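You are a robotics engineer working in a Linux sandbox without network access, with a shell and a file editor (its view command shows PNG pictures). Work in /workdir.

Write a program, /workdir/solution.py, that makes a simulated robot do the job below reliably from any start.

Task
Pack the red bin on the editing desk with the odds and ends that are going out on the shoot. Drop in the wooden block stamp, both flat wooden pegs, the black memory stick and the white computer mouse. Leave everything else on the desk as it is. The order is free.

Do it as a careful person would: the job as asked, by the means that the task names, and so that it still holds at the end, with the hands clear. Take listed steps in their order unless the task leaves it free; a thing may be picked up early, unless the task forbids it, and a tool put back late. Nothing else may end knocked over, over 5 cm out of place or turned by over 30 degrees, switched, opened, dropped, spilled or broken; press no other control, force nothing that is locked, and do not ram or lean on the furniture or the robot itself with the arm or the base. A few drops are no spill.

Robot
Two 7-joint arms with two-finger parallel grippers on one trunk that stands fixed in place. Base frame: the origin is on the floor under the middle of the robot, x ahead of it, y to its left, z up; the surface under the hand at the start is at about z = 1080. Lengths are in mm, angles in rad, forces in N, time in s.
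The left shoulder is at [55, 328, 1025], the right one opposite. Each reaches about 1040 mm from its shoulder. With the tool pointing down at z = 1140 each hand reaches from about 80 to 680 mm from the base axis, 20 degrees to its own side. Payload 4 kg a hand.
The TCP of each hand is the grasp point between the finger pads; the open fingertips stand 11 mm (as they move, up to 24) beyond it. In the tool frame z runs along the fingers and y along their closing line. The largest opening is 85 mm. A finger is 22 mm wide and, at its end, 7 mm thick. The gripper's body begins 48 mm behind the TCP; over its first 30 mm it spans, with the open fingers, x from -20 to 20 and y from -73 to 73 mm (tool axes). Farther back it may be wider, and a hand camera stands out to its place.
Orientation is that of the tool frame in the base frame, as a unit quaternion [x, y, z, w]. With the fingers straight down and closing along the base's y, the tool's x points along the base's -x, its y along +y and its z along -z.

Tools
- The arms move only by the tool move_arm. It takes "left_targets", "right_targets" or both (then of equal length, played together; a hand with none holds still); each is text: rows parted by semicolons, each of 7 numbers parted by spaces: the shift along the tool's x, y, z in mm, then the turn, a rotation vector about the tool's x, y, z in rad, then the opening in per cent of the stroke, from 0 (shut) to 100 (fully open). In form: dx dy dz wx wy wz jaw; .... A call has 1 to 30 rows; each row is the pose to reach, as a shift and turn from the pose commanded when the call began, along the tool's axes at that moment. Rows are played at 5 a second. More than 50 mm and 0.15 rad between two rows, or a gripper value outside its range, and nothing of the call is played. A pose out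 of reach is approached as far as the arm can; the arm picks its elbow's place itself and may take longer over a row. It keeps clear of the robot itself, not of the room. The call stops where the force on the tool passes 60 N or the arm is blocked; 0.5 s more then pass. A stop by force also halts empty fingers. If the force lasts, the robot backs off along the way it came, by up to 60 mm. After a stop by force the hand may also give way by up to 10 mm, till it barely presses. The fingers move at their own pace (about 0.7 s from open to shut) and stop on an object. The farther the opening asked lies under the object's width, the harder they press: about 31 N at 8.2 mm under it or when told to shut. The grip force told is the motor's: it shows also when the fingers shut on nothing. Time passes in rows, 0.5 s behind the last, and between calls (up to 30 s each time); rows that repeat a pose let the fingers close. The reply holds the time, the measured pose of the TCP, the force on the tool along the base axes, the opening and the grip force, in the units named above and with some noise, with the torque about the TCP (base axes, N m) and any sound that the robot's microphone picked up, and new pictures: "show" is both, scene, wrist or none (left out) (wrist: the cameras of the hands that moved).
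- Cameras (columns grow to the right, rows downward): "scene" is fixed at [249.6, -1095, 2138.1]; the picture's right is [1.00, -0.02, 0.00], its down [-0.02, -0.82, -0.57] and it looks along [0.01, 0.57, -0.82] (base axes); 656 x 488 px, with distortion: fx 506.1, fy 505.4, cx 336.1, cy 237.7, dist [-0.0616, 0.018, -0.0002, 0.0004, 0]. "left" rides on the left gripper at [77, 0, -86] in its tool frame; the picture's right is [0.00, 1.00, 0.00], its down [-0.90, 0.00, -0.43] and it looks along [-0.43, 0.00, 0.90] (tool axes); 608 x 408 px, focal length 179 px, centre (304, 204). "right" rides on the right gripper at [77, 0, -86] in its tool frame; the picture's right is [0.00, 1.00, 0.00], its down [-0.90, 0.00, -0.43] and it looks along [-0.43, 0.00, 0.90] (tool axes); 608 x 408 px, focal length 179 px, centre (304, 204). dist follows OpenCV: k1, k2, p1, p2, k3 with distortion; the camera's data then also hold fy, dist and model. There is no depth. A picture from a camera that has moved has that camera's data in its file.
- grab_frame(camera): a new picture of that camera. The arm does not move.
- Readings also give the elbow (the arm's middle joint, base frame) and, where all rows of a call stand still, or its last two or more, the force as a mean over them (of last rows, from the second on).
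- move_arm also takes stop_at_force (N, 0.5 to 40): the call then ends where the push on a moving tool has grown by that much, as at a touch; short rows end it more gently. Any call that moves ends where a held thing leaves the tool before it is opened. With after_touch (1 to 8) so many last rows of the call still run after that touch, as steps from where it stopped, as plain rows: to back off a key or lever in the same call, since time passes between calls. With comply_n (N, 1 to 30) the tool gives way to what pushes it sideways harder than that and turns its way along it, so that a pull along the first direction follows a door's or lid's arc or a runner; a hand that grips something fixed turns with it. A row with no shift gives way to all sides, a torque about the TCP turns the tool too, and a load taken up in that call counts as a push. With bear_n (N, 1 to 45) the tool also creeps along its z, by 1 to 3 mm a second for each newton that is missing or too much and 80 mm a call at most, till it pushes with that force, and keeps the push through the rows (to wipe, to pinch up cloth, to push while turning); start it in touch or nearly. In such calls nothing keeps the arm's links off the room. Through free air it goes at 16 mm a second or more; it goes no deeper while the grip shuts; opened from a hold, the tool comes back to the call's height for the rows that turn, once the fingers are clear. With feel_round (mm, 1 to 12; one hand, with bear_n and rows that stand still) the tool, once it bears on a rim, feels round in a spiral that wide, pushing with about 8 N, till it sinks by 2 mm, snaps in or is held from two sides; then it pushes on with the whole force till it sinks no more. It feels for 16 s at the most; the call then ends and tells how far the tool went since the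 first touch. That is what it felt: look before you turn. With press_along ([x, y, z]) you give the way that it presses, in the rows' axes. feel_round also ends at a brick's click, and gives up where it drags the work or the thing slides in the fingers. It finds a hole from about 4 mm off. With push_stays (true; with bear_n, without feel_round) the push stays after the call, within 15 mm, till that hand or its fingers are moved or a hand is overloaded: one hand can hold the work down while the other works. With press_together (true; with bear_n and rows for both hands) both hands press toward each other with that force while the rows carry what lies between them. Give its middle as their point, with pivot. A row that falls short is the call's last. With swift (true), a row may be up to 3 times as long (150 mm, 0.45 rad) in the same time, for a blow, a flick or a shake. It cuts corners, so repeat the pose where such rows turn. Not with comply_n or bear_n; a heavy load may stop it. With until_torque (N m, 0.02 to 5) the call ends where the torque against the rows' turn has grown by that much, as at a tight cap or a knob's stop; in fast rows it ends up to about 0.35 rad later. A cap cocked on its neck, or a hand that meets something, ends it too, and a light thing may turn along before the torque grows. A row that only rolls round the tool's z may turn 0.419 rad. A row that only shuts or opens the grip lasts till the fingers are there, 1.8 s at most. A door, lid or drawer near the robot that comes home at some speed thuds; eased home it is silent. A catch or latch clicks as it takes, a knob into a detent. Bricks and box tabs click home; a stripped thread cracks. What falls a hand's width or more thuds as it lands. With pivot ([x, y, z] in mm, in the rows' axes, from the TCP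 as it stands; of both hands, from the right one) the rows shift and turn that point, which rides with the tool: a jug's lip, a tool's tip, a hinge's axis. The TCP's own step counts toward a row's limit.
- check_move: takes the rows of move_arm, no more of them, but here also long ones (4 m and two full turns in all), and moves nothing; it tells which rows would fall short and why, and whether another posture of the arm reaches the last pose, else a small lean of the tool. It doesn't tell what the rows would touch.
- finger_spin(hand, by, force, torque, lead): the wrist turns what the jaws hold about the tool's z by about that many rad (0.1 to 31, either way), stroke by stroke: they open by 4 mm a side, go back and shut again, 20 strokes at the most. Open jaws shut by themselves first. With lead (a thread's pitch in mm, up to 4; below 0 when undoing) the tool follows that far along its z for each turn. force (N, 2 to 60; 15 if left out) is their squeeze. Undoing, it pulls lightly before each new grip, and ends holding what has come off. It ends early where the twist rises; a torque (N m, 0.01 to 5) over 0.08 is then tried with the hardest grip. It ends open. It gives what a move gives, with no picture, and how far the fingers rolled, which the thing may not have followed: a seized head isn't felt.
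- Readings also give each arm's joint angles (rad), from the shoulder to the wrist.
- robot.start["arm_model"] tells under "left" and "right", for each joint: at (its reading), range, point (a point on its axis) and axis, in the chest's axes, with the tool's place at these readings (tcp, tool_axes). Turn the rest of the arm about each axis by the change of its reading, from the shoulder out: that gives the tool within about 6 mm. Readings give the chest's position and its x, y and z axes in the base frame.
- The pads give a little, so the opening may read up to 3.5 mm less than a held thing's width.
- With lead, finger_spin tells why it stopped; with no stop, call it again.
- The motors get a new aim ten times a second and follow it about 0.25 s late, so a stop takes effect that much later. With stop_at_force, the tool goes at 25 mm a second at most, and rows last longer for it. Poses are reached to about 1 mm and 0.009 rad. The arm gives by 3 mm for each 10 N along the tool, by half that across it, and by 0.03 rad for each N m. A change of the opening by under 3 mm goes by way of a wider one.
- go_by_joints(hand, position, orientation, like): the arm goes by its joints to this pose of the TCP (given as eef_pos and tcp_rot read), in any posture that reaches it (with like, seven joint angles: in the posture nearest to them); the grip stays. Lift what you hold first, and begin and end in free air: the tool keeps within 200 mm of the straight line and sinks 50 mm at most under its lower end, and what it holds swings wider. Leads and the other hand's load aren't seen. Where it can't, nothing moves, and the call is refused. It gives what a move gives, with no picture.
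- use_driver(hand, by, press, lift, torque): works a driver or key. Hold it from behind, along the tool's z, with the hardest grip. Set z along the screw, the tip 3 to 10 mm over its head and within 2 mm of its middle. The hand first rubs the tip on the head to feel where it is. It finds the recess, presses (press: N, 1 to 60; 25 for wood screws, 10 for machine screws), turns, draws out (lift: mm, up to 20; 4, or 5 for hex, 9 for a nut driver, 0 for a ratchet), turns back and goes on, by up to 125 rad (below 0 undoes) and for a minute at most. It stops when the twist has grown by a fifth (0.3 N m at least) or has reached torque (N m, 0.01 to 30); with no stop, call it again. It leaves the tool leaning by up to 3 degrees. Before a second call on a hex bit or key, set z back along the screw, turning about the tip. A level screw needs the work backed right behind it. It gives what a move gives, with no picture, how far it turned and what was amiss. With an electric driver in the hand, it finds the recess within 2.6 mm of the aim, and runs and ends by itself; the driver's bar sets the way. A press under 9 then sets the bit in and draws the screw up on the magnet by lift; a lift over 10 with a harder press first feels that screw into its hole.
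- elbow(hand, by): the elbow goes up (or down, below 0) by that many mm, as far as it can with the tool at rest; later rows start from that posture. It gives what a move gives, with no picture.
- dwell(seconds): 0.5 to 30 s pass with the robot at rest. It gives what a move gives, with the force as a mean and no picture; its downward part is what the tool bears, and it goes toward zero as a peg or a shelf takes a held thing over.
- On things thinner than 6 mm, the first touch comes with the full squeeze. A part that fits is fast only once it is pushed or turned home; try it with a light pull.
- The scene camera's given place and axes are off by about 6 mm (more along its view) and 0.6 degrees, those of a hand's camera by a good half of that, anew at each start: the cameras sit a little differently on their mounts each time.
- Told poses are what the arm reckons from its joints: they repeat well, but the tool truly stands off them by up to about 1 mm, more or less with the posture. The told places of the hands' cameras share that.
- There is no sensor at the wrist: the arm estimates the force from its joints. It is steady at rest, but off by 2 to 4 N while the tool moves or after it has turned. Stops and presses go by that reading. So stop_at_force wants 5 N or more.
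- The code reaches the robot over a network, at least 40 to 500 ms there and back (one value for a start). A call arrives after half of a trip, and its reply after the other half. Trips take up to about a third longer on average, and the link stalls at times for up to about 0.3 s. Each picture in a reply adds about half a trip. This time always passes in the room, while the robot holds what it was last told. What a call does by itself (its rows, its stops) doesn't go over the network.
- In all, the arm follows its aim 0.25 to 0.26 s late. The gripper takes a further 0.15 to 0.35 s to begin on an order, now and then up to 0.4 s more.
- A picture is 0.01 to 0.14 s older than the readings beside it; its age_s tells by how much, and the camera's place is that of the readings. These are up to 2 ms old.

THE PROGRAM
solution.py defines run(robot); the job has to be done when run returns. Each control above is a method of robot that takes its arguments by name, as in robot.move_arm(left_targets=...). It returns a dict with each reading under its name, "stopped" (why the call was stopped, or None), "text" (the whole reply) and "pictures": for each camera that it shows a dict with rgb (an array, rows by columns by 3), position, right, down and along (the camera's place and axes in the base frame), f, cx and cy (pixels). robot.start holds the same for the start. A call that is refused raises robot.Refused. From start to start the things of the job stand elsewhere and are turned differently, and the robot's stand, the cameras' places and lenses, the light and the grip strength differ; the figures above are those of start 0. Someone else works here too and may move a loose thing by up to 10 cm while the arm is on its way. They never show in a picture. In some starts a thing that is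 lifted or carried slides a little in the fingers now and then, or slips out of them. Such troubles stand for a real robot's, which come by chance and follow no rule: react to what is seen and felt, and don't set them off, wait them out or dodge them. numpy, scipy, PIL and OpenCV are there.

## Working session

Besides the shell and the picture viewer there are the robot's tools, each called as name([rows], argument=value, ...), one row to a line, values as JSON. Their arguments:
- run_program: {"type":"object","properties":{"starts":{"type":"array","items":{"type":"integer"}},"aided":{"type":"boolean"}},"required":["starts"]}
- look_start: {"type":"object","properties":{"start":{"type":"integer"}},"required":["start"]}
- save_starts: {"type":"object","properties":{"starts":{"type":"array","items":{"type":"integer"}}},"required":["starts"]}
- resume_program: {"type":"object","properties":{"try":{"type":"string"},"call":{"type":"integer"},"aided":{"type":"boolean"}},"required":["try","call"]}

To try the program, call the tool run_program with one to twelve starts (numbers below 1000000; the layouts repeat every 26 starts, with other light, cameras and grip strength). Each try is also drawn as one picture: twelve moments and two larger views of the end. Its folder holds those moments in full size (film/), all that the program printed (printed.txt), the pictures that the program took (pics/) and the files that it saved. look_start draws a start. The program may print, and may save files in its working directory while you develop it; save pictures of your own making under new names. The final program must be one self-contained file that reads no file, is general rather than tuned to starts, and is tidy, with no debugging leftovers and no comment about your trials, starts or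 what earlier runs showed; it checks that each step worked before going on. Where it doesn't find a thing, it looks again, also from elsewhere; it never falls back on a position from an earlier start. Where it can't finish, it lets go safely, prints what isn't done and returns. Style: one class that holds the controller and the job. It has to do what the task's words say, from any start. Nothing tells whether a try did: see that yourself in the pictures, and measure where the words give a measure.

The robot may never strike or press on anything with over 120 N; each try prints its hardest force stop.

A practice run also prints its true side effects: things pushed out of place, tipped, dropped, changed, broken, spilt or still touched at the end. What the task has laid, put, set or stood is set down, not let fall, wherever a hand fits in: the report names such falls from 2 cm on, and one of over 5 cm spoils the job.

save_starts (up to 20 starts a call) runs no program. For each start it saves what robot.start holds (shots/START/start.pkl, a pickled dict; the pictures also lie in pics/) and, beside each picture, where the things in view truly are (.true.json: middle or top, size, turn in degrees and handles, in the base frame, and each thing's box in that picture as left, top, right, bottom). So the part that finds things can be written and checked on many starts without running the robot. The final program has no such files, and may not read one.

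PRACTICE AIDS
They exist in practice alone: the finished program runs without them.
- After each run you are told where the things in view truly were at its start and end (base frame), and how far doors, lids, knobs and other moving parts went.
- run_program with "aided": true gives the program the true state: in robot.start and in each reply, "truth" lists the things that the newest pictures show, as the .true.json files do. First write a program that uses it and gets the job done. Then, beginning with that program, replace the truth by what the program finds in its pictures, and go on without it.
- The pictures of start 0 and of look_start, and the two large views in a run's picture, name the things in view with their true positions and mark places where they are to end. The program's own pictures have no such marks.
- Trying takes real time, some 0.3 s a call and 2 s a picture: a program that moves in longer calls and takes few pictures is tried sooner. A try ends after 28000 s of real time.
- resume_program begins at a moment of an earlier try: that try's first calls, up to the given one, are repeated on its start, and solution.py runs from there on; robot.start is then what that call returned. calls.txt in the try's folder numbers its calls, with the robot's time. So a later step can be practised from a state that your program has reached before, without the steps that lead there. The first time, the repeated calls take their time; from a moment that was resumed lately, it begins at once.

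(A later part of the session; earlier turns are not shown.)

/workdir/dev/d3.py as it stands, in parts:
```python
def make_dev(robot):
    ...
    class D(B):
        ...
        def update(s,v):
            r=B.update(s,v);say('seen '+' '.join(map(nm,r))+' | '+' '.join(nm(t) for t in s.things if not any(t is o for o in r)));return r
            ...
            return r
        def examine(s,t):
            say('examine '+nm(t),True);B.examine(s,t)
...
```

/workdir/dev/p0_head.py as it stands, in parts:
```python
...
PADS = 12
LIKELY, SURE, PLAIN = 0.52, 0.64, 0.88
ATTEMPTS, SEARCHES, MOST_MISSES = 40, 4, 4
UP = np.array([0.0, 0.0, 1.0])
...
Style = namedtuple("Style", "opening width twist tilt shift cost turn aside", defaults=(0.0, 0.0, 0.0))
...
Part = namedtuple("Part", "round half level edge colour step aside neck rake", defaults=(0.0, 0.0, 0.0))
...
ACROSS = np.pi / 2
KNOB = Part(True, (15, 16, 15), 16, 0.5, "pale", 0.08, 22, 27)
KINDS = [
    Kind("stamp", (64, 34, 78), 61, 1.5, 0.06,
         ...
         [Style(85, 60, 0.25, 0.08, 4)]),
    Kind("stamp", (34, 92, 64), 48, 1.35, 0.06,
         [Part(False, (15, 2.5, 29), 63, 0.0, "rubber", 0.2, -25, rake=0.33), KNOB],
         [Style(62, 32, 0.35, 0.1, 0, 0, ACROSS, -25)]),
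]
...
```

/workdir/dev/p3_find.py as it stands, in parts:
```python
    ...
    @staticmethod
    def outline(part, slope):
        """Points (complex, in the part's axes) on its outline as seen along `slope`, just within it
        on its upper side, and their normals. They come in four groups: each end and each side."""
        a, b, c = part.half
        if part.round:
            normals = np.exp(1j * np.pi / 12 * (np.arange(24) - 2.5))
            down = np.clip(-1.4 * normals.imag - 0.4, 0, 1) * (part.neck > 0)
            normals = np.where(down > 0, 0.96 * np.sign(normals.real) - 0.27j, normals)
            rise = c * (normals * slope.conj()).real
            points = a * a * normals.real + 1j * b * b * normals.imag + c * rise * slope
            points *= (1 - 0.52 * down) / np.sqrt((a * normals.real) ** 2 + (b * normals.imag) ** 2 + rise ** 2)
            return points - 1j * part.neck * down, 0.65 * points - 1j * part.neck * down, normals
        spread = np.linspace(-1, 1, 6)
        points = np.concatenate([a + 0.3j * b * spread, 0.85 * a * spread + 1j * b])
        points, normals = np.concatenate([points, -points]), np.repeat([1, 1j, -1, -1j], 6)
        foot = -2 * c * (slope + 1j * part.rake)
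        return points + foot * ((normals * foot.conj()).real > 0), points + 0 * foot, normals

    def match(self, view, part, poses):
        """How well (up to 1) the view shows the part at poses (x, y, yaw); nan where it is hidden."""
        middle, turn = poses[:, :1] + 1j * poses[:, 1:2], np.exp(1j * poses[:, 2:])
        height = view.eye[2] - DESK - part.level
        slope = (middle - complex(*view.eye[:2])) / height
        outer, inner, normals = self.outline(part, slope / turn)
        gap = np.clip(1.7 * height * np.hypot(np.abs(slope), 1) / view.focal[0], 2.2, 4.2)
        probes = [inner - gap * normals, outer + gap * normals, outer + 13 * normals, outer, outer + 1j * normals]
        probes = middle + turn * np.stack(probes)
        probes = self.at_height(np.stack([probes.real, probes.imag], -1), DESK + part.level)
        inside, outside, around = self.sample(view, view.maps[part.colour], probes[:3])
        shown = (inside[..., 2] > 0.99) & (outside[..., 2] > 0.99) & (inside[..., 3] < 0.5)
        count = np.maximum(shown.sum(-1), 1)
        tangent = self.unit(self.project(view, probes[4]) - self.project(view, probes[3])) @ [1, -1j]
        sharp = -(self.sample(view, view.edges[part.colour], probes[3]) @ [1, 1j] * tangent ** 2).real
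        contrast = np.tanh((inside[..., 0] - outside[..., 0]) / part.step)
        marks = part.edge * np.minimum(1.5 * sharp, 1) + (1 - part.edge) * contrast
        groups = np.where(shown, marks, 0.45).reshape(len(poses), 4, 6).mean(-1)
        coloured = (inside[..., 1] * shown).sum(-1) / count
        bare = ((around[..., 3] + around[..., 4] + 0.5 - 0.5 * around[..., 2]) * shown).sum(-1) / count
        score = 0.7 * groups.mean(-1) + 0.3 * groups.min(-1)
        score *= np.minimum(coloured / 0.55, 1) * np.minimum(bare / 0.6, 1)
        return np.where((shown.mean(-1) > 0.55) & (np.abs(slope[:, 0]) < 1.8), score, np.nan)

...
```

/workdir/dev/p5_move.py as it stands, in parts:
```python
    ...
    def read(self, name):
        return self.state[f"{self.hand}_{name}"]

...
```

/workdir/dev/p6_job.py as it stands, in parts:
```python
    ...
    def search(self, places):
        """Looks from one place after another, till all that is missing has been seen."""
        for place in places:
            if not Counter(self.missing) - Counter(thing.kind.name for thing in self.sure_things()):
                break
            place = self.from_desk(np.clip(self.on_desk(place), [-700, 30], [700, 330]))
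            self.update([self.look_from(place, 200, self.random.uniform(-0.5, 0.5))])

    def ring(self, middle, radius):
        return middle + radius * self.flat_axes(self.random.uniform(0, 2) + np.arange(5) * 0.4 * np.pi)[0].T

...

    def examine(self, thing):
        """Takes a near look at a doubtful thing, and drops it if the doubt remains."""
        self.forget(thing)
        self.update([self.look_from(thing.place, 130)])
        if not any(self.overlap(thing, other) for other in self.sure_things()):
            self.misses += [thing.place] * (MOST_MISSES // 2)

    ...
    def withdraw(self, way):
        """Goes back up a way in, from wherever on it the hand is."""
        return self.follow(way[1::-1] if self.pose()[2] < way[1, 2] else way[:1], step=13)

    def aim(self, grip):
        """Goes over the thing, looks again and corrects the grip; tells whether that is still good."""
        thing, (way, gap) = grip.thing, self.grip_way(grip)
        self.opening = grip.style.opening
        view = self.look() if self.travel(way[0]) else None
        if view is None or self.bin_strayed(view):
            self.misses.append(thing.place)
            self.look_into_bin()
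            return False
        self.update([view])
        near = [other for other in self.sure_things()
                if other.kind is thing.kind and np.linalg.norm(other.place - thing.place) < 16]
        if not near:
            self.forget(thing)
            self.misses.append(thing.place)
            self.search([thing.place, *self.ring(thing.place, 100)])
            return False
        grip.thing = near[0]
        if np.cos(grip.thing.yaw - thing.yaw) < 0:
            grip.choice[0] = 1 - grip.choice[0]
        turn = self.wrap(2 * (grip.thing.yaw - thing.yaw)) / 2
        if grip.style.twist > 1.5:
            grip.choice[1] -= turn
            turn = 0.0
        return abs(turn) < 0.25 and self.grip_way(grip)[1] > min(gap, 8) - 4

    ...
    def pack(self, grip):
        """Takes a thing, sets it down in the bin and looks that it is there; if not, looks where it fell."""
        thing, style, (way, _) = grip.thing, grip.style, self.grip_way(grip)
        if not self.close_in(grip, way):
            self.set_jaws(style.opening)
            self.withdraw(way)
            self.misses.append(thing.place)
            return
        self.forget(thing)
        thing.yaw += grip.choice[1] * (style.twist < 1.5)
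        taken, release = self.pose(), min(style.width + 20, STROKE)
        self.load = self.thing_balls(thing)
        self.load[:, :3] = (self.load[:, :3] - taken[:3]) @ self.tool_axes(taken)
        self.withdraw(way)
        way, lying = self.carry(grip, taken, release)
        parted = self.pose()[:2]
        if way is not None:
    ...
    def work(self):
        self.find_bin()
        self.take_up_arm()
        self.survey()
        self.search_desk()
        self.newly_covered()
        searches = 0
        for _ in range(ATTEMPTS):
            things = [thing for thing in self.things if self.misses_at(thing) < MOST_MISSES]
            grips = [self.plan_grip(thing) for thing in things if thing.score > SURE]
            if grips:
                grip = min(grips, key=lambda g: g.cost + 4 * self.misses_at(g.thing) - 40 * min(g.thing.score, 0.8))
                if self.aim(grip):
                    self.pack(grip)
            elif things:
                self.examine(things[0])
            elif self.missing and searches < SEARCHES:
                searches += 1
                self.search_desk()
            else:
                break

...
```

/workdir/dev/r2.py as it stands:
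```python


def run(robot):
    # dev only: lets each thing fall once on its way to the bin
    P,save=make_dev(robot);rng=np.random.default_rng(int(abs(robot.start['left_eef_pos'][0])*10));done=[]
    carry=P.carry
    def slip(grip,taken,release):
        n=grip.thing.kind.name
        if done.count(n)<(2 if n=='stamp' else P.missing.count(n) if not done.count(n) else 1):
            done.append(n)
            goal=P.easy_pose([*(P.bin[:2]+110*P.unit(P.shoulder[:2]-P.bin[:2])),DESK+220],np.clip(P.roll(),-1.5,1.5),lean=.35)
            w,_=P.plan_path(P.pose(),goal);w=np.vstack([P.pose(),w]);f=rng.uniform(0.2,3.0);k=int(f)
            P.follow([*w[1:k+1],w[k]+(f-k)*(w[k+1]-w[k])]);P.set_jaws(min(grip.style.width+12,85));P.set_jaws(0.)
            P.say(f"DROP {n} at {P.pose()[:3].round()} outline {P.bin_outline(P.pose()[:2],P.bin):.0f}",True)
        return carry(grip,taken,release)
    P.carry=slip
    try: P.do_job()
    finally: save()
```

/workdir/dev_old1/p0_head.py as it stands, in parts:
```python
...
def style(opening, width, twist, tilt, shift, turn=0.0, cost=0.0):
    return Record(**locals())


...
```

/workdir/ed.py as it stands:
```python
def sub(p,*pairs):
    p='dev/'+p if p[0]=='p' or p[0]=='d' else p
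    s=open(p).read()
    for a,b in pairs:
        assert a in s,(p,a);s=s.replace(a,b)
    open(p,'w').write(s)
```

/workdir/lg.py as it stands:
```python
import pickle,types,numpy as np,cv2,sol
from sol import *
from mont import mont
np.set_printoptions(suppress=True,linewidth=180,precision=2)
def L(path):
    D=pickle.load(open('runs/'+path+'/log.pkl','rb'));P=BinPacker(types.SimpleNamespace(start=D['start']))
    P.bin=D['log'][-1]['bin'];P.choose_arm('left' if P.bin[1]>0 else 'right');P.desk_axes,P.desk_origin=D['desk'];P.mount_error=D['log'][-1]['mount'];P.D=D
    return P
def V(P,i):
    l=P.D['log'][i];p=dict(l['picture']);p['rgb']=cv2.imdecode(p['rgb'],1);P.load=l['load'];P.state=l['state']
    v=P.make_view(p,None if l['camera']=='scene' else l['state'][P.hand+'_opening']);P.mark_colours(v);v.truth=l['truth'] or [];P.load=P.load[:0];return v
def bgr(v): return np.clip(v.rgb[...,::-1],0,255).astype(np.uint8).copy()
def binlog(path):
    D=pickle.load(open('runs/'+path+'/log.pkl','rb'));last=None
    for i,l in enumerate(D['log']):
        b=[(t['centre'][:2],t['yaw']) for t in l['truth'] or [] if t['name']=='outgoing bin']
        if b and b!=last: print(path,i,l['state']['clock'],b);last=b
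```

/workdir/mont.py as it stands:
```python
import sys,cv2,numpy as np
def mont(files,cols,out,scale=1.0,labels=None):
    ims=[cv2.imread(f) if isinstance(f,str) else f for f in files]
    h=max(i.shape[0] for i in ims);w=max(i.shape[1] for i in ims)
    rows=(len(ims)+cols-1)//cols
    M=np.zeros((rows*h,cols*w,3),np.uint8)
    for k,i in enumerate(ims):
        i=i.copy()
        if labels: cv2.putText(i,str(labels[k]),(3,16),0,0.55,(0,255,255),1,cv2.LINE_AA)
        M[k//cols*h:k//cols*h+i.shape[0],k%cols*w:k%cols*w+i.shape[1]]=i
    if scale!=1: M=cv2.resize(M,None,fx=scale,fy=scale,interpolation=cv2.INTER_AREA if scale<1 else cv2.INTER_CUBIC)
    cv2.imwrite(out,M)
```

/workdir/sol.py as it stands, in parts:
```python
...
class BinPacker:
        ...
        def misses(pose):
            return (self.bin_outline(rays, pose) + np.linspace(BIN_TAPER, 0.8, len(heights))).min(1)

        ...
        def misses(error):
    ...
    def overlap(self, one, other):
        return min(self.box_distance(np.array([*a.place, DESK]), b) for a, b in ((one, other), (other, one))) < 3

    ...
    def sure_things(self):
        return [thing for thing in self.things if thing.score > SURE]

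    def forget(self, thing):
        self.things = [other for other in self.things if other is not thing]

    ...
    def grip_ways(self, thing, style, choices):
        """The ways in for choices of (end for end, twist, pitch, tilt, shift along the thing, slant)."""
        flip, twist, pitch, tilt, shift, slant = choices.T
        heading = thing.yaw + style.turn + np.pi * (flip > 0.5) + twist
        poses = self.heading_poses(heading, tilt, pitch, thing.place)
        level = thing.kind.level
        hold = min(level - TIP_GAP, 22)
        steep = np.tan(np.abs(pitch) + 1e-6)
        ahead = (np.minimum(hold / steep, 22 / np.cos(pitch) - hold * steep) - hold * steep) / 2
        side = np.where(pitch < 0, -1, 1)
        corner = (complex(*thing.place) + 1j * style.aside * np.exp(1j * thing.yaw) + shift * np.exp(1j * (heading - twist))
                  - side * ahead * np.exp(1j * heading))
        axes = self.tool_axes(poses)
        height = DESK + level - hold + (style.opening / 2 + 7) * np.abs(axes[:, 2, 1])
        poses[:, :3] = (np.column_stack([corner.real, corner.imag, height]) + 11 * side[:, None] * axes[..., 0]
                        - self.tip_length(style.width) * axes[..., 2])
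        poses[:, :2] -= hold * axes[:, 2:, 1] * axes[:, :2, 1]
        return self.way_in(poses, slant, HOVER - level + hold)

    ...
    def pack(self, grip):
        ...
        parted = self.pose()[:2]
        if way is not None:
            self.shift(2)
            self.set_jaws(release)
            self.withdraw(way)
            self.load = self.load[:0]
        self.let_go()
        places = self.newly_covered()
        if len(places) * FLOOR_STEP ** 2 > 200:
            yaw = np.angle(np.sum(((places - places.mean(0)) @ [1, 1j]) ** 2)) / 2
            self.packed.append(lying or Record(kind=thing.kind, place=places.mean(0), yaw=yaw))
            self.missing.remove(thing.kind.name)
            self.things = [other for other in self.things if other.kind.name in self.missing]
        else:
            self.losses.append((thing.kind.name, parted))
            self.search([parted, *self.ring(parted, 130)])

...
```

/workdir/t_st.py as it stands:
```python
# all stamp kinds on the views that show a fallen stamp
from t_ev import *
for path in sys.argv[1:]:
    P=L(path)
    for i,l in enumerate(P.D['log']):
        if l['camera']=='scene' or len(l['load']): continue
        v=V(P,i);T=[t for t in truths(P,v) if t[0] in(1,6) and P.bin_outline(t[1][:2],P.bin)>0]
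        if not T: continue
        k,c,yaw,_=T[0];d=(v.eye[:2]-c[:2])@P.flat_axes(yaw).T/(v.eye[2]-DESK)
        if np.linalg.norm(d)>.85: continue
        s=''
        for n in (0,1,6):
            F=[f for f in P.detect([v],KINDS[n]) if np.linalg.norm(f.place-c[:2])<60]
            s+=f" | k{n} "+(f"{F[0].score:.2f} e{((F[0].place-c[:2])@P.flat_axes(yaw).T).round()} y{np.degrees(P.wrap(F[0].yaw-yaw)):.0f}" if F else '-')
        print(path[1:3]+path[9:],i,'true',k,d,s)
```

```bash
cd /workdir && export OMP_NUM_THREADS=1 && python - <<'E'
from ed import sub
sub('p0_head.py',("""(34, 92, 64), 48, 1.35, 0.06,""","(34, 92, 64), 16, 1.3, 0.06,"),("[Style(62, 32, 0.35, 0.1, 0, 0, ACROSS, -25)]","[Style(58, 31, 0.5, 0.12, 0, 0, ACROSS, 21)]"))
E
./mk.sh dev/d3.py dev/r2.py; python t_ev.py 0,2,3 014 015 016 017 018 2>&1 | cut -c1-330 | grep -v worst
```

```text
0 116 pct 5/20/50 [0.   0.46 0.8 ] close [0.   0.65 0.66 0.66 0.7  0.78] err90 [ 2.86  3.91 15.53] close max [ 2.63  4.22 11.2 ]
  false 16 [(0.76, '1829', 13, 'on1'), (0.7, '1832', 21, 'on1'), (0.69, '1833', 41, 'on6'), (0.67, '1829', 22, 'on6'), (0.65, '1833', 31, 'on6')]
  false 9 [(0.61, '1515', 9, [-190, -7]), (0.57, '148', 27, [313, 37]), (0.55, '148', 4, [196, 82]), (0.55, '148', 5, [279, 100]), (0.52, '1520', 8, [-434, 197]), (0.52, '1833', 8, [-508, -7]), (0.51, '1765', 5, [259, 103]), (0.51, '1776', 3, [257, 6]), (0.5, '1832', 9, [-181, -6])]
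2 222 pct 5/20/50 [0.53 0.78 0.92] close [0.49 0.57 0.61 0.63 0.67 0.69] err90 [2.72 2.42 3.63] close max [ 5.23  4.77 10.82]
  false 133 [(0.82, '1829', 17, 'on1'), (0.78, '1517', 5, 'on0'), (0.76, '1829', 19, 'on1'), (0.75, '1833', 42, 'on6'), (0.74, '1517', 10, 'on0')]
  false 70 [(0.66, '1833', 38, [-462, 454]), (0.62, '1623', 10, [135, -3]), (0.62, '1623', 22, [134, -5]), (0.6, '1832', 33, [-366, 4]), (0.59, '1831', 28, [-179, 9]), (0.58, '1519', 6, [-165, 7]), (0.57, '1518', 6, [-169, 9]), (0.56, '1414', 6, [-177, 8]), (0.56, '1520', 6, [-192, 6]), (0.56, '1830', 18, [-219, 9]), (0.56, '183
3 166 pct 5/20/50 [0.73 0.9  0.93] close [0.66 0.7  0.76 0.78 0.82 0.87] err90 [8.53 3.01 3.63] close max [ 9.69  8.63 20.33]
  false 2 [(0.57, '1830', 2, 'on5'), (0.54, '1622', 25, 'on3')]
  false 12 [(0.58, '1833', 13, [157, 458]), (0.57, '1626', 4, [300, 126]), (0.55, '1622', 4, [289, 125]), (0.55, '1622', 11, [-147, -9]), (0.53, '1517', 0, [180, 459]), (0.52, '148', 4, [155, 70]), (0.52, '1623', 4, [297, 125]), (0.52, '1765', 24, [623, 212]), (0.51, '1515', 5, [-258, -10]), (0.5, '1412', 5, [-251, -3]), (0.5, '
```

```bash
cd /workdir && export OMP_NUM_THREADS=1 && python - <<'E'
from ed import sub
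sub('p3_find.py',("        foot = -2 * c * (slope + 1j * part.rake)\n","        foot = -2 * c * (slope + points / height + 1j * part.rake) * height / (height + 2 * c)\n"),
("points + 0 * foot, normals","points, normals"),
("def outline(part, slope):","def outline(part, slope, height):"),
("""as seen along `slope`, just within it
        on its upper side, and their normals. They come in four groups: each end and each side.""","""as seen along `slope` from `height` above,
        just within it on its upper side, and their normals. They come in four groups: each end and each side."""),
("self.outline(part, slope / turn)","self.outline(part, slope / turn, height)"))
E
./mk.sh dev/d3.py dev/r2.py; python t_ev.py 0,2,3 014 015 016 017 018 2>&1 | cut -c1-230 | grep -v worst;  python t_st.py 018_start29 018_start33 018_start32 018_start31 | sed 's/| k0 \([0-9.-]*\)[^|]*/| k0 \1 /; s/ e\[[^]]*\] y[-0-9]*//g' | grep -v "0.42 -0.6" | paste - - | cut -c1-150
```

```text
0 116 pct 5/20/50 [0.   0.49 0.82] close [0.   0.67 0.69 0.69 0.7  0.79] err90 [ 2.9   3.93 11.61] close max [ 2.63  4.22 11.2 ]
  false 15 [(0.79, '1829', 13, 'on1'), (0.76, '1833', 41, 'on6'), (0.68, '1829', 22, 'on6'), (0.68, '1832', 21, 'on1'), (0.64, '1833', 31, 'on6')]
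  false 8 [(0.6, '1515', 9, [-190, -7]), (0.57, '148', 27, [313, 37]), (0.56, '148', 4, [196, 82]), (0.56, '148', 5, [279, 100]), (0.52, '1520', 8, [-434, 197]), (0.52, '1765', 14, [-229, 32]), (0.51, '1776', 3, [257, 6]), (0.5, '
2 222 pct 5/20/50 [0.49 0.79 0.93] close [0.49 0.51 0.63 0.63 0.67 0.73] err90 [2.78 2.36 3.46] close max [ 5.53  4.64 10.82]
  false 129 [(0.81, '1829', 17, 'on1'), (0.77, '1829', 19, 'on1'), (0.77, '1833', 42, 'on6'), (0.75, '1517', 5, 'on0'), (0.75, '1517', 10, 'on0')]
  false 67 [(0.66, '1833', 38, [-460, 453]), (0.62, '1623', 10, [135, -3]), (0.62, '1623', 22, [134, -5]), (0.6, '1831', 28, [-179, 9]), (0.59, '1832', 29, [-246, 436]), (0.58, '1519', 6, [-165, 7]), (0.58, '1832', 33, [-365, 5]),
3 166 pct 5/20/50 [0.74 0.9  0.94] close [0.67 0.73 0.8  0.82 0.88 0.89] err90 [8.63 3.1  3.33] close max [9.87 5.61 8.49]
  false 2 [(0.56, '1830', 2, 'on5'), (0.55, '1622', 25, 'on3')]
  false 10 [(0.58, '1833', 13, [157, 458]), (0.57, '1626', 4, [300, 126]), (0.55, '1622', 11, [-147, -9]), (0.54, '1622', 4, [289, 125]), (0.53, '1517', 0, [180, 459]), (0.52, '148', 4, [156, 70]), (0.52, '1518', 6, [-185, -8]), (
1829 12 true 1 [-0.2  -0.77]  | k0 0.32 | k1 1.11 | k6 -	1829 13 true 1 [ 0.16 -0.18]  | k0 0.79 | k1 1.26 | k6 0.44
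1829 15 true 1 [-0.2  -0.78]  | k0 0.33 | k1 1.16 | k6 -	1829 17 true 1 [0.22 0.09]  | k0 0.29 | k1 1.10 | k6 1.18
1829 18 true 1 [-0.24 -0.76]  | k0 0.29 | k1 1.03 | k6 -	1829 19 true 1 [0.03 0.08]  | k0 0.27 | k1 1.17 | k6 1.04
1829 20 true 1 [ 0.01 -0.29]  | k0 - | k1 1.18 | k6 -	1829 22 true 6 [-0.05 -0.12]  | k0 0.68 | k1 - | k6 0.92
1829 27 true 6 [ 0.12 -0.3 ]  | k0 0.27 | k1 0.21 | k6 0.00	1829 28 true 6 [0.21 0.1 ]  | k0 0.23 | k1 0.71 | k6 0.39
1829 29 true 6 [0.08 0.51]  | k0 0.35 | k1 0.32 | k6 0.75	1829 33 true 6 [-0.09 -0.08]  | k0 - | k1 - | k6 0.98
1829 39 true 6 [-0.18 -0.61]  | k0 - | k1 0.55 | k6 0.57	1829 40 true 6 [-0.02 -0.64]  | k0 - | k1 0.37 | k6 0.43
1829 43 true 6 [ 0.08 -0.41]  | k0 0.21 | k1 0.14 | k6 0.00	1829 44 true 6 [-0.02  0.1 ]  | k0 0.36 | k1 0.08 | k6 1.13
1829 45 true 6 [0.05 0.18]  | k0 0.34 | k1 - | k6 0.94	1829 46 true 6 [0.05 0.17]  | k0 0.39 | k1 0.52 | k6 1.00
1829 47 true 6 [ 0.09 -0.56]  | k0 - | k1 0.36 | k6 0.17	1829 48 true 6 [-0.02  0.17]  | k0 0.34 | k1 - | k6 1.03
1829 49 true 6 [0.38 0.27]  | k0 0.28 | k1 - | k6 0.72	1829 50 true 6 [-0.16  0.48]  | k0 0.24 | k1 - | k6 0.81
1829 51 true 6 [-0.38  0.17]  | k0 0.43 | k1 - | k6 0.47	1833 31 true 6 [ 0.02 -0.23]  | k0 0.64 | k1 0.21 | k6 0.43
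1833 37 true 6 [ 0.16 -0.14]  | k0 0.53 | k1 0.40 | k6 0.87	1833 38 true 6 [ 0.03 -0.05]  | k0 0.44 | k1 - | k6 0.85
1833 39 true 6 [-0.07 -0.15]  | k0 0.37 | k1 - | k6 0.72	1833 40 true 6 [-0.06 -0.23]  | k0 0.31 | k1 0.23 | k6 0.68
1833 41 true 6 [ 0.18 -0.06]  | k0 0.76 | k1 - | k6 0.81	1832 21 true 1 [ 0.11 -0.1 ]  | k0 0.68 | k1 1.12 | k6 0.87
1832 22 true 1 [0.19 0.41]  | k0 0.27 | k1 - | k6 0.21	1832 25 true 1 [0.58 0.57]  | k0 0.00 | k1 - | k6 -
1832 29 true 1 [0.32 0.44]  | k0 - | k1 - | k6 -	1832 30 true 1 [0.26 0.27]  | k0 0.59 | k1 1.01 | k6 0.97
1832 31 true 1 [0.02 0.17]  | k0 0.48 | k1 1.00 | k6 0.79	1832 33 true 1 [ 0.32 -0.23]  | k0 0.56 | k1 1.13 | k6 0.02
1832 34 true 1 [ 0.   -0.27]  | k0 0.57 | k1 1.20 | k6 0.45	1831 19 true 1 [ 0.14 -0.46]  | k0 0.36 | k1 1.25 | k6 -
1831 26 true 1 [-0.05  0.4 ]  | k0 0.46 | k1 0.94 | k6 0.00	1831 28 true 1 [-0.33  0.35]  | k0 0.37 | k1 - | k6 -
1831 29 true 1 [-0.62  0.04]  | k0 - | k1 - | k6 -	1831 30 true 1 [-0.29 -0.09]  | k0 0.44 | k1 1.34 | k6 0.75
1831 31 true 1 [ 0.04 -0.26]  | k0 - | k1 1.16 | k6 0.45	
```

```bash
cd /workdir && export OMP_NUM_THREADS=1 && python - <<'E'
from ed import sub
sub('p0_head.py',("LIKELY, SURE, PLAIN = 0.52, 0.64, 0.88","LIKELY, SURE, TRUSTED, PLAIN = 0.52, 0.64, 0.78, 0.88"),("40, 4, 4","50, 4, 6"))
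sub('p5_move.py',("""    def examine(self, thing):
""","""    def look_again(self, thing):
        \"\"\"Counts a miss at the thing's place, and looks for it anew from over there and round about.\"\"\"
        self.forget(thing)
        self.misses.append(thing.place)
        self.search([thing.place, *self.ring(thing.place, 100)])

    def examine(self, thing):
""")) if 'def examine' in open('dev/p5_move.py').read() else sub('p6_job.py',("""    def examine(self, thing):
""","""    def look_again(self, thing):
        \"\"\"Counts a miss at the thing's place, and looks for it anew from over there and round about.\"\"\"
        self.forget(thing)
        self.misses.append(thing.place)
        self.search([thing.place, *self.ring(thing.place, 100)])

    def examine(self, thing):
"""))
sub('p6_job.py',("""        self.update([view])
        near = [other for other in self.sure_things()
                if other.kind is thing.kind and np.linalg.norm(other.place - thing.place) < 16]
        if not near:
            self.forget(thing)
            self.misses.append(thing.place)
            self.search([thing.place, *self.ring(thing.place, 100)])
            return False
""","""        seen = [other for other in self.update([view]) if other.kind is thing.kind]
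        near = [other for other in self.things
                if other.kind is thing.kind and np.linalg.norm(other.place - thing.place) < 16
                and (other.score > TRUSTED or any(self.overlap(other, shown) for shown in seen))]
        if not near:
            self.look_again(thing)
            return False
"""),
("""            self.withdraw(way)
            self.misses.append(thing.place)
            return
""","""            self.withdraw(way)
            self.look_again(thing)
            return
"""),
("40 * min(g.thing.score, 0.8)","40 * min(g.thing.score, TRUSTED)"))
E
./mk.sh dev/d3.py dev/r2.py; python -c "import solution"
```

```text
(no output)
```

run_program(starts=[29,32,33,35], aided=true)

```text
start 29: the program ran to its end; ended at 558 s after 209 calls; force stops 0; side effects: none; picture: runs/019_start29/film.png
truly, at the start (base frame, mm): archive stamp middle [274.0, 760.0, 1119.0], turned -101.0 degrees; outgoing bin middle [474.0, 514.0, 1150.0], turned 143.0 degrees; wooden peg middle [110.0, 785.0, 1083.0], turned 149.0 degrees; wooden peg middle [549.0, 141.0, 1083.0], turned -90.0 degrees; memory stick middle [175.0, 730.0, 1084.0], turned 3.0 degrees; computer mouse middle [672.0, 182.0, 1096.0], turned -30.0 degrees; wooden peg jaw middle [116.0, 781.0, 1090.0], turned to -0.0 degrees (shut 0.0, open 10.0); earbud middle [177.0, 843.0, 1085.0], turned 23.0 degrees; keyboard page up key middle [-33.0, 824.0, 1091.0], slid to -0.0 (shut 0.0, open 2.0); keyboard page down key middle [-48.0, 809.0, 1091.0], slid to -0.0 (shut 0.0, open 2.0); keyboard home key middle [-48.0, 839.0, 1091.0], slid to -0.0 (shut 0.0, open 2.0); keyboard right key middle [-91.0, 766.0, 1091.0], slid to -0.0 (shut 0.0, open 2.0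); keyboard end key middle [-63.0, 824.0, 1091.0], slid to -0.0 (shut 0.0, open 2.0); travel mug middle [386.0, 851.0, 1165.0], turned -45.0 degrees; keyboard up key middle [-92.0, 795.0, 1091.0], slid to -0.0 (shut 0.0, open 2.0); keyboard down key middle [-106.0, 781.0, 1091.0], slid to -0.0 (shut 0.0, open 2.0)
truly, at the end (base frame, mm): archive stamp middle [516.0, 570.0, 1099.0], turned 93.0 degrees; outgoing bin middle [475.0, 514.0, 1149.0], turned 143.0 degrees; wooden peg middle [493.0, 432.0, 1086.0], turned 27.0 degrees; wooden peg middle [563.0, 518.0, 1088.0], turned 15.0 degrees; memory stick middle [444.0, 640.0, 1092.0], turned 108.0 degrees; computer mouse middle [394.0, 496.0, 1096.0], turned 51.0 degrees; wooden peg jaw middle [487.0, 429.0, 1093.0], turned to -0.0 degrees (shut 0.0, open 10.0); wooden peg jaw middle [555.0, 522.0, 1088.0], turned to -0.0 degrees (shut 0.0, open 10.0); cue sheet page middle [614.0, 734.0, 1272.0], its own corners [[481.0, 713.0, 1254.0], [607.0, 599.0, 1257.0], [749.0, 757.0, 1275.0], [623.0, 871.0, 1275.0]], 100% lying open; chair right armrest middle [737.0, -491.0, 889.0], turned to -0.0 degrees (shut -18.0, open 18.0); travel mug lid middle [386.0, 851.0, 1262.0], turned -45.0 degrees; desk top middle [698.0, 490.0, 1056.0], slid to -0.5 (shut -140.0, open 60.0); travel mug middle [386.0, 851.0, 1165.0], turned -45.0 degrees; chair left armrest middle [430.0, 0.0, 889.0], turned to -0.0 degrees (shut -18.0, open 18.0); chair seat middle [534.0, -278.0, 707.0], turned to 0.0 degrees (shut 0.0, open 360.0); memory stick middle [768.0, 488.0, 1084.0], turned -35.0 degrees
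truly, parts that move: wooden peg jaw turns from 0 (shut) to 10 (open) degrees: -0 at the start, -0 to -0 on the way, -0 at the end; keyboard page up key slides from 0 (shut) to 2 (open) mm: -0 at the start, -0 to -0 on the way, -0 at the end; keyboard page down key slides from 0 (shut) to 2 (open) mm: -0 at the start, -0 to -0 on the way, -0 at the end; keyboard home key slides from 0 (shut) to 2 (open) mm: -0 at the start, -0 to -0 on the way, -0 at the end; keyboard right key slides from 0 (shut) to 2 (open) mm: -0 at the start, -0 to -0 on the way, -0 at the end; keyboard end key slides from 0 (shut) to 2 (open) mm: -0 at the start, -0 to -0 on the way, -0 at the end; keyboard up key slides from 0 (shut) to 2 (open) mm: -0 at the start, -0 to -0 on the way, -0 at the end; keyboard down key slides from 0 (shut) to 2 (open) mm: -0 at the start, -0 to -0 on the way, -0 at the end
83 DROP stamp at [ 300.  632. 1279.] outline 60
129 DROP mouse at [ 555.  256. 1268.] outline 72
229 DROP peg at [ 541.  295. 1264.] outline 34
390 DROP stamp at [ 256.  616. 1228.] outline 85
430 DROP stick at [ 287.  581. 1268.] outline 40
495 covered 236 of 7904
All five things are in the bin.
pics 41

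start 32: the program ran to its end; ended at 459 s after 178 calls; force stops 0; side effects: none; picture: runs/019_start32/film.png
truly, at the start (base frame, mm): archive stamp middle [607.0, -176.0, 1119.0], turned -122.0 degrees; outgoing bin middle [398.0, -518.0, 1150.0], turned 56.0 degrees; wooden peg middle [653.0, -315.0, 1083.0], turned -164.0 degrees; wooden peg middle [238.0, -693.0, 1083.0], turned -56.0 degrees; memory stick middle [628.0, -440.0, 1084.0], turned 95.0 degrees; computer mouse middle [111.0, -743.0, 1096.0], turned -120.0 degrees; wooden peg jaw middle [660.0, -314.0, 1090.0], turned to -0.0 degrees (shut 0.0, open 10.0); earbud middle [772.0, -247.0, 1085.0], turned -67.0 degrees; keyboard right key middle [695.0, 21.0, 1091.0], slid to -0.0 (shut 0.0, open 2.0); keyboard page down key middle [739.0, -23.0, 1091.0], slid to -0.0 (shut 0.0, open 2.0); keyboard page up key middle [753.0, -37.0, 1091.0], slid to -0.0 (shut 0.0, open 2.0); keyboard up key middle [724.0, 21.0, 1091.0], slid to -0.0 (shut 0.0, open 2.0); keyboard down key middle [710.0, 35.0, 1091.0], slid to -0.0 (shut 0.0, open 2.0); keyboard end key middle [753.0, -8.0, 1091.0], slid to -0.0 (shut 0.0, open 2.0); keyboard home key middle [768.0, -23.0, 1091.0], slid to -0.0 (shut 0.0, open 2.0); mixer channel eight pan knob middle [471.0, 449.0, 810.0], turned to -0.0 degrees (shut -135.0, open 135.0)
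truly, at the end (base frame, mm): archive stamp middle [400.0, -604.0, 1099.0], turned 25.0 degrees; outgoing bin middle [398.0, -518.0, 1150.0], turned 56.0 degrees; wooden peg middle [498.0, -506.0, 1086.0], turned -176.0 degrees; wooden peg middle [269.0, -592.0, 1086.0], turned -38.0 degrees; memory stick middle [450.0, -438.0, 1088.0], turned 91.0 degrees; computer mouse middle [381.0, -442.0, 1096.0], turned -9.0 degrees; wooden peg jaw middle [263.0, -588.0, 1093.0], turned to -0.0 degrees (shut 0.0, open 10.0); wooden peg jaw middle [505.0, -505.0, 1093.0], turned to -0.0 degrees (shut 0.0, open 10.0); mixer channel eight pan knob middle [471.0, 449.0, 810.0], turned to -0.0 degrees (shut -135.0, open 135.0); mixer channel nine pan knob middle [490.0, 429.0, 810.0], turned to -0.0 degrees (shut -135.0, open 135.0); mixer channel eight fader middle [413.0, 391.0, 782.0], slid to 30.0 (shut 0.0, open 60.0); mixer channel seven pan knob middle [451.0, 468.0, 810.0], turned to -0.0 degrees (shut -135.0, open 135.0); mixer channel ten pan knob middle [509.0, 410.0, 810.0], turned to -0.0 degrees (shut -135.0, open 135.0); mixer channel ten fader middle [452.0, 352.0, 782.0], slid to 30.0 (shut 0.0, open 60.0); mixer channel six pan knob middle [432.0, 487.0, 810.0], turned to -0.0 degrees (shut -135.0, open 135.0); mixer channel eight bass knob middle [494.0, 472.0, 820.0], turned to -0.0 degrees (shut -135.0, open 135.0)
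truly, parts that move: wooden peg jaw turns from 0 (shut) to 10 (open) degrees: -0 at the start, -0 to -0 on the way, -0 at the end; keyboard right key slides from 0 (shut) to 2 (open) mm: -0 at the start, -0 to -0 on the way, -0 at the end; keyboard page down key slides from 0 (shut) to 2 (open) mm: -0 at the start, -0 to -0 on the way, -0 at the end; keyboard page up key slides from 0 (shut) to 2 (open) mm: -0 at the start, -0 to -0 on the way, -0 at the end; keyboard up key slides from 0 (shut) to 2 (open) mm: -0 at the start, -0 to -0 on the way, -0 at the end; keyboard down key slides from 0 (shut) to 2 (open) mm: -0 at the start, -0 to -0 on the way, -0 at the end; keyboard end key slides from 0 (shut) to 2 (open) mm: -0 at the start, -0 to -0 on the way, -0 at the end; keyboard home key slides from 0 (shut) to 2 (open) mm: -0 at the start, -0 to -0 on the way, -0 at the end
87 DROP peg at [ 261. -585. 1286.] outline -18
122 DROP mouse at [ 191. -648. 1263.] outline 74
216 DROP stamp at [ 563. -227. 1204.] outline 184
251 close peg2@[ 653. -315.]/16 0.95 False 0.0
353 DROP stamp at [ 609. -248. 1202.] outline 193
453 DROP stick at [ 437. -450. 1293.] outline -71
All five things are in the bin.
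pics 35

start 33: the program ran to its end; ended at 614 s after 239 calls; force stops 0; side effects: none; picture: runs/019_start33/film.png
truly, at the start (base frame, mm): archive stamp middle [780.0, -327.0, 1119.0], turned 121.0 degrees; outgoing bin middle [448.0, -543.0, 1150.0], turned -45.0 degrees; wooden peg middle [626.0, -138.0, 1083.0], turned -25.0 degrees; wooden peg middle [127.0, -570.0, 1083.0], turned 122.0 degrees; memory stick middle [574.0, -239.0, 1084.0], turned -144.0 degrees; computer mouse middle [111.0, -743.0, 1096.0], turned -120.0 degrees; wooden peg jaw middle [131.0, -576.0, 1090.0], turned to -0.0 degrees (shut 0.0, open 10.0); mouse mat middle [97.0, -807.0, 1081.0], turned -143.0 degrees; desk top middle [420.0, -769.0, 1057.0], slid to -0.0 (shut -140.0, open 60.0); memory stick middle [417.0, -839.0, 1084.0], turned -125.0 degrees; memory stick middle [376.0, -905.0, 1084.0], turned -145.0 degrees; charging lead small plug middle [179.0, -1008.0, 1083.0], turned 159.0 degrees; mixer channel eight pan knob middle [471.0, 449.0, 810.0], turned to -0.0 degrees (shut -135.0, open 135.0); mixer channel nine pan knob middle [490.0, 429.0, 810.0], turned to -0.0 degrees (shut -135.0, open 135.0); mixer channel eight fader middle [413.0, 391.0, 782.0], slid to 30.0 (shut 0.0, open 60.0); mixer channel seven pan knob middle [451.0, 468.0, 810.0], turned to -0.0 degrees (shut -135.0, open 135.0)
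truly, at the end (base frame, mm): archive stamp middle [440.0, -626.0, 1099.0], turned 109.0 degrees; outgoing bin middle [448.0, -543.0, 1149.0], turned -45.0 degrees; wooden peg middle [503.0, -476.0, 1088.0], turned -155.0 degrees; memory stick middle [439.0, -437.0, 1088.0], turned 96.0 degrees; computer mouse middle [365.0, -534.0, 1096.0], turned -8.0 degrees; wooden peg jaw middle [512.0, -479.0, 1088.0], turned to -0.0 degrees (shut 0.0, open 10.0); wooden peg jaw middle [535.0, -535.0, 1093.0], turned to -0.0 degrees (shut 0.0, open 10.0); mixer channel eight pan knob middle [471.0, 449.0, 810.0], turned to -0.0 degrees (shut -135.0, open 135.0); mixer channel nine pan knob middle [490.0, 429.0, 810.0], turned to -0.0 degrees (shut -135.0, open 135.0); mixer channel eight fader middle [413.0, 391.0, 782.0], slid to 30.0 (shut 0.0, open 60.0); mixer channel seven pan knob middle [451.0, 468.0, 810.0], turned to -0.0 degrees (shut -135.0, open 135.0); mixer channel ten pan knob middle [509.0, 410.0, 810.0], turned to -0.0 degrees (shut -135.0, open 135.0); mixer channel ten fader middle [452.0, 352.0, 782.0], slid to 30.0 (shut 0.0, open 60.0); mixer channel six pan knob middle [432.0, 487.0, 810.0], turned to -0.0 degrees (shut -135.0, open 135.0); mixer channel eight bass knob middle [494.0, 472.0, 820.0], turned to -0.0 degrees (shut -135.0, open 135.0); mixer channel nine bass knob middle [513.0, 452.0, 820.0], turned to -0.0 degrees (shut -135.0, open 135.0)
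truly, parts that move: wooden peg jaw turns from 0 (shut) to 10 (open) degrees: -0 at the start, -0 to -0 on the way, -0 at the end; desk top slides from -140 (shut) to 60 (open) mm: -0 at the start, -0.5 to -0 on the way, -0.5 at the end; mixer channel eight pan knob turns from -135 (shut) to 135 (open) degrees: -0 at the start, -0 to -0 on the way, -0 at the end; mixer channel nine pan knob turns from -135 (shut) to 135 (open) degrees: -0 at the start, -0 to -0 on the way, -0 at the end; mixer channel eight fader slides from 0 (shut) to 60 (open) mm: 30 at the start, 30 to 30 on the way, 30 at the end; mixer channel seven pan knob turns from -135 (shut) to 135 (open) degrees: -0 at the start, -0 to -0 on the way, -0 at the end; mixer channel ten fader slides from 0 (shut) to 60 (open) mm: 30 at the start, 30 to 30 on the way, 30 at the end; mixer channel six pan knob turns from -135 (shut) to 135 (open) degrees: -0 at the start, -0 to -0 on the way, -0 at the end
90 DROP peg at [ 245. -608. 1258.] outline 36
156 DROP stick at [ 507. -343. 1271.] outline 35
224 DROP mouse at [ 124. -722. 1197.] outline 207
444 DROP stamp at [ 647. -347. 1228.] outline 132
478 STOP stopped in row 8 (right hand): the held thing left the tool; at [ 632. -410. 1102.]
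488 DROP stamp at [ 568. -276. 1227.] outline 126
All five things are in the bin.
pics 54

start 35: the program ran to its end; ended at 450 s after 172 calls; force stops 0; side effects: none; picture: runs/019_start35/film.png
truly, at the start (base frame, mm): archive stamp middle [734.0, -385.0, 1119.0], turned -64.0 degrees; outgoing bin middle [426.0, -486.0, 1150.0], turned 123.0 degrees; wooden peg middle [692.0, -136.0, 1083.0], turned 115.0 degrees; wooden peg middle [325.0, -746.0, 1083.0], turned -134.0 degrees; memory stick middle [581.0, -231.0, 1084.0], turned -88.0 degrees; computer mouse middle [147.0, -778.0, 1096.0], turned -120.0 degrees; wooden peg jaw middle [329.0, -741.0, 1090.0], turned to -0.0 degrees (shut 0.0, open 10.0); desk top middle [455.0, -804.0, 1057.0], slid to -0.0 (shut -140.0, open 60.0); mixer channel seven pan knob middle [486.0, 433.0, 810.0], turned to -0.0 degrees (shut -135.0, open 135.0); mixer channel six pan knob middle [467.0, 452.0, 810.0], turned to -0.0 degrees (shut -135.0, open 135.0); mixer channel eight pan knob middle [506.0, 413.0, 810.0], turned to -0.0 degrees (shut -135.0, open 135.0); mixer channel five pan knob middle [448.0, 472.0, 810.0], turned to -0.0 degrees (shut -135.0, open 135.0); cue sheet page middle [699.0, -720.0, 1272.0], its own corners [[677.0, -587.0, 1255.0], [563.0, -713.0, 1258.0], [722.0, -855.0, 1275.0], [835.0, -729.0, 1275.0]], 100% lying open; mixer channel eight fader middle [448.0, 356.0, 782.0], slid to 30.0 (shut 0.0, open 60.0); mixer channel nine pan knob middle [525.0, 394.0, 810.0], turned to -0.0 degrees (shut -135.0, open 135.0); mixer channel seven bass knob middle [510.0, 456.0, 820.0], turned to -0.0 degrees (shut -135.0, open 135.0)
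truly, at the end (base frame, mm): archive stamp middle [523.0, -470.0, 1123.0], turned -69.0 degrees; outgoing bin middle [426.0, -486.0, 1150.0], turned 123.0 degrees; wooden peg middle [400.0, -604.0, 1087.0], turned 99.0 degrees; wooden peg middle [449.0, -560.0, 1093.0], turned -101.0 degrees; memory stick middle [351.0, -466.0, 1093.0], turned -19.0 degrees; computer mouse middle [436.0, -409.0, 1096.0], turned -28.0 degrees; wooden peg jaw middle [450.0, -553.0, 1086.0], turned to -0.0 degrees (shut 0.0, open 10.0); wooden peg jaw middle [401.0, -611.0, 1093.0], turned to -0.0 degrees (shut 0.0, open 10.0); mixer channel seven pan knob middle [486.0, 433.0, 810.0], turned to -0.0 degrees (shut -135.0, open 135.0); mixer channel six pan knob middle [467.0, 452.0, 810.0], turned to -0.0 degrees (shut -135.0, open 135.0); mixer channel eight pan knob middle [506.0, 413.0, 810.0], turned to -0.0 degrees (shut -135.0, open 135.0); mixer channel five pan knob middle [448.0, 472.0, 810.0], turned to -0.0 degrees (shut -135.0, open 135.0); mixer channel eight fader middle [448.0, 356.0, 782.0], slid to 30.0 (shut 0.0, open 60.0); mixer channel nine pan knob middle [525.0, 394.0, 810.0], turned to -0.0 degrees (shut -135.0, open 135.0); mixer channel seven bass knob middle [510.0, 456.0, 820.0], turned to -0.0 degrees (shut -135.0, open 135.0); mixer channel seven fader middle [409.0, 355.0, 773.0], slid to -0.0 (shut 0.0, open 60.0)
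truly, parts that move: wooden peg jaw turns from 0 (shut) to 10 (open) degrees: -0 at the start, -0 to -0 on the way, -0 at the end; desk top slides from -140 (shut) to 60 (open) mm: -0 at the start, -0.4 to -0 on the way, -0.4 at the end; mixer channel seven pan knob turns from -135 (shut) to 135 (open) degrees: -0 at the start, -0 to -0 on the way, -0 at the end; mixer channel six pan knob turns from -135 (shut) to 135 (open) degrees: -0 at the start, -0 to -0 on the way, -0 at the end; mixer channel eight pan knob turns from -135 (shut) to 135 (open) degrees: -0 at the start, -0 to -0 on the way, -0 at the end; mixer channel five pan knob turns from -135 (shut) to 135 (open) degrees: -0 at the start, -0 to -0 on the way, -0 at the end; mixer channel eight fader slides from 0 (shut) to 60 (open) mm: 30 at the start, 30 to 30 on the way, 30 at the end; mixer channel nine pan knob turns from -135 (shut) to 135 (open) degrees: -0 at the start, -0 to -0 on the way, -0 at the end
94 DROP mouse at [ 203. -679. 1223.] outline 144
188 DROP stick at [ 569. -265. 1219.] outline 89
288 DROP peg at [ 328. -638. 1281.] outline 17
326 DROP stamp at [ 519. -459. 1311.] outline -59
All five things are in the bin.
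pics 34
```

```bash
cd /workdir && export OMP_NUM_THREADS=1; grep -B6 "covered 236" runs/019_start29/trace.txt | cut -c1-140; cat runs/01[4-9]*/trace.txt | grep -o "covered [0-9]*" | awk '{print $2}' | sort -n | uniq -c | head -24 | awk '{printf "%s x%s, ",$2,$1}'; python - <<'E'
from lg import *
P=L('019_start29');o=P.D['out'];k=[i for i,s in enumerate(o) if 'covered 236' in s][0];i=int([s for s in o[:k] if s.startswith('pic')][-1][4:])
v=V(P,i);a=bgr(v);b=a.copy();b[v.red]//=3
cv2.imwrite('v/a.png',np.hstack([a,b]))
E
```

```text
464 setting stick4@[447. 631.]/109 0.00 gap [21.4]
476 travel [ 455.91  602.85 1201.28    0.3     0.1    -1.24] gap 34 True miss [0.19 0.35 1.38 0.01 0.   0.01] elbow off 68 [-0.733, 0.463, -
483 touch 3.2 opening 8.9
493 travel [ 374.    469.15 1300.      0.14   -0.32    0.42] gap 30 True miss [0.2  0.15 0.6  0.   0.   0.  ] elbow off 26 [-1.159, -0.099, 
pic 37
495 bin [473.67 514.66  -0.64] by 1.6
495 covered 236 of 7904
0 x70, 236 x1, 444 x1, 672 x1, 680 x1, 696 x1, 720 x1, 728 x1, 732 x1, 736 x1, 740 x1, 744 x1, 760 x1, 768 x2, 772 x1, 776 x1, 784 x1, 792 x1, 804 x2, 828 x1, 840 x1, 864 x1, 872 x1, 876 x1, 
```

View /workdir/v/a.png

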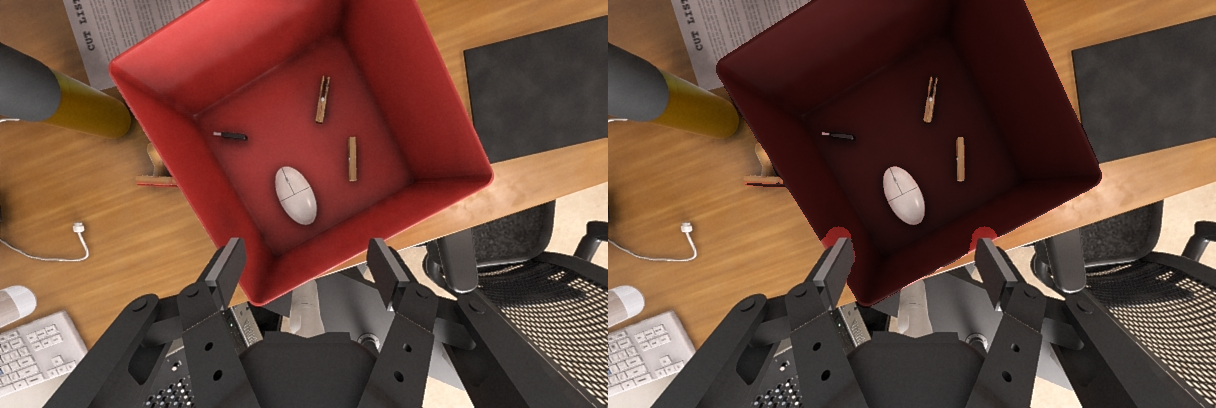

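```bash
cd /workdir && export OMP_NUM_THREADS=1 && python - <<'E'
from ed import sub
sub('p6_job.py',("FLOOR_STEP ** 2 > 200","FLOOR_STEP ** 2 > 60"))
sub('p4_plan.py',("""        corner = (complex(*thing.place) + 1j * style.aside * np.exp(1j * thing.yaw) + shift * np.exp(1j * (heading - twist))
                  - side * ahead * np.exp(1j * heading))
""","""        corner = (complex(*thing.place) + 1j * style.aside * np.exp(1j * thing.yaw)
                  + shift * np.exp(1j * (heading - twist)) - side * ahead * np.exp(1j * heading))
"""))
sub('p0_head.py',("""KNOB = Part(True, (15, 16, 15), 16, 0.5, "pale", 0.08, 22, 27)
""","""KNOB, BY_KNOB = Part(True, (15, 16, 15), 16, 0.5, "pale", 0.08, 22, 27), Style(58, 31, 0.5, 0.12, 0, 0, ACROSS, 21)
"""),("[Style(58, 31, 0.5, 0.12, 0, 0, ACROSS, 21)","[BY_KNOB"))
E
./mk.sh dev/d3.py dev/r1.py; awk 'length>120{print FILENAME": "FNR": "length}' dev/p*.py; python -m pyflakes sol.py 2>&1 | head; python -c "import solution"; cp -r dev dev_old4
```

```text
python3.13: No module named pyflakes
```

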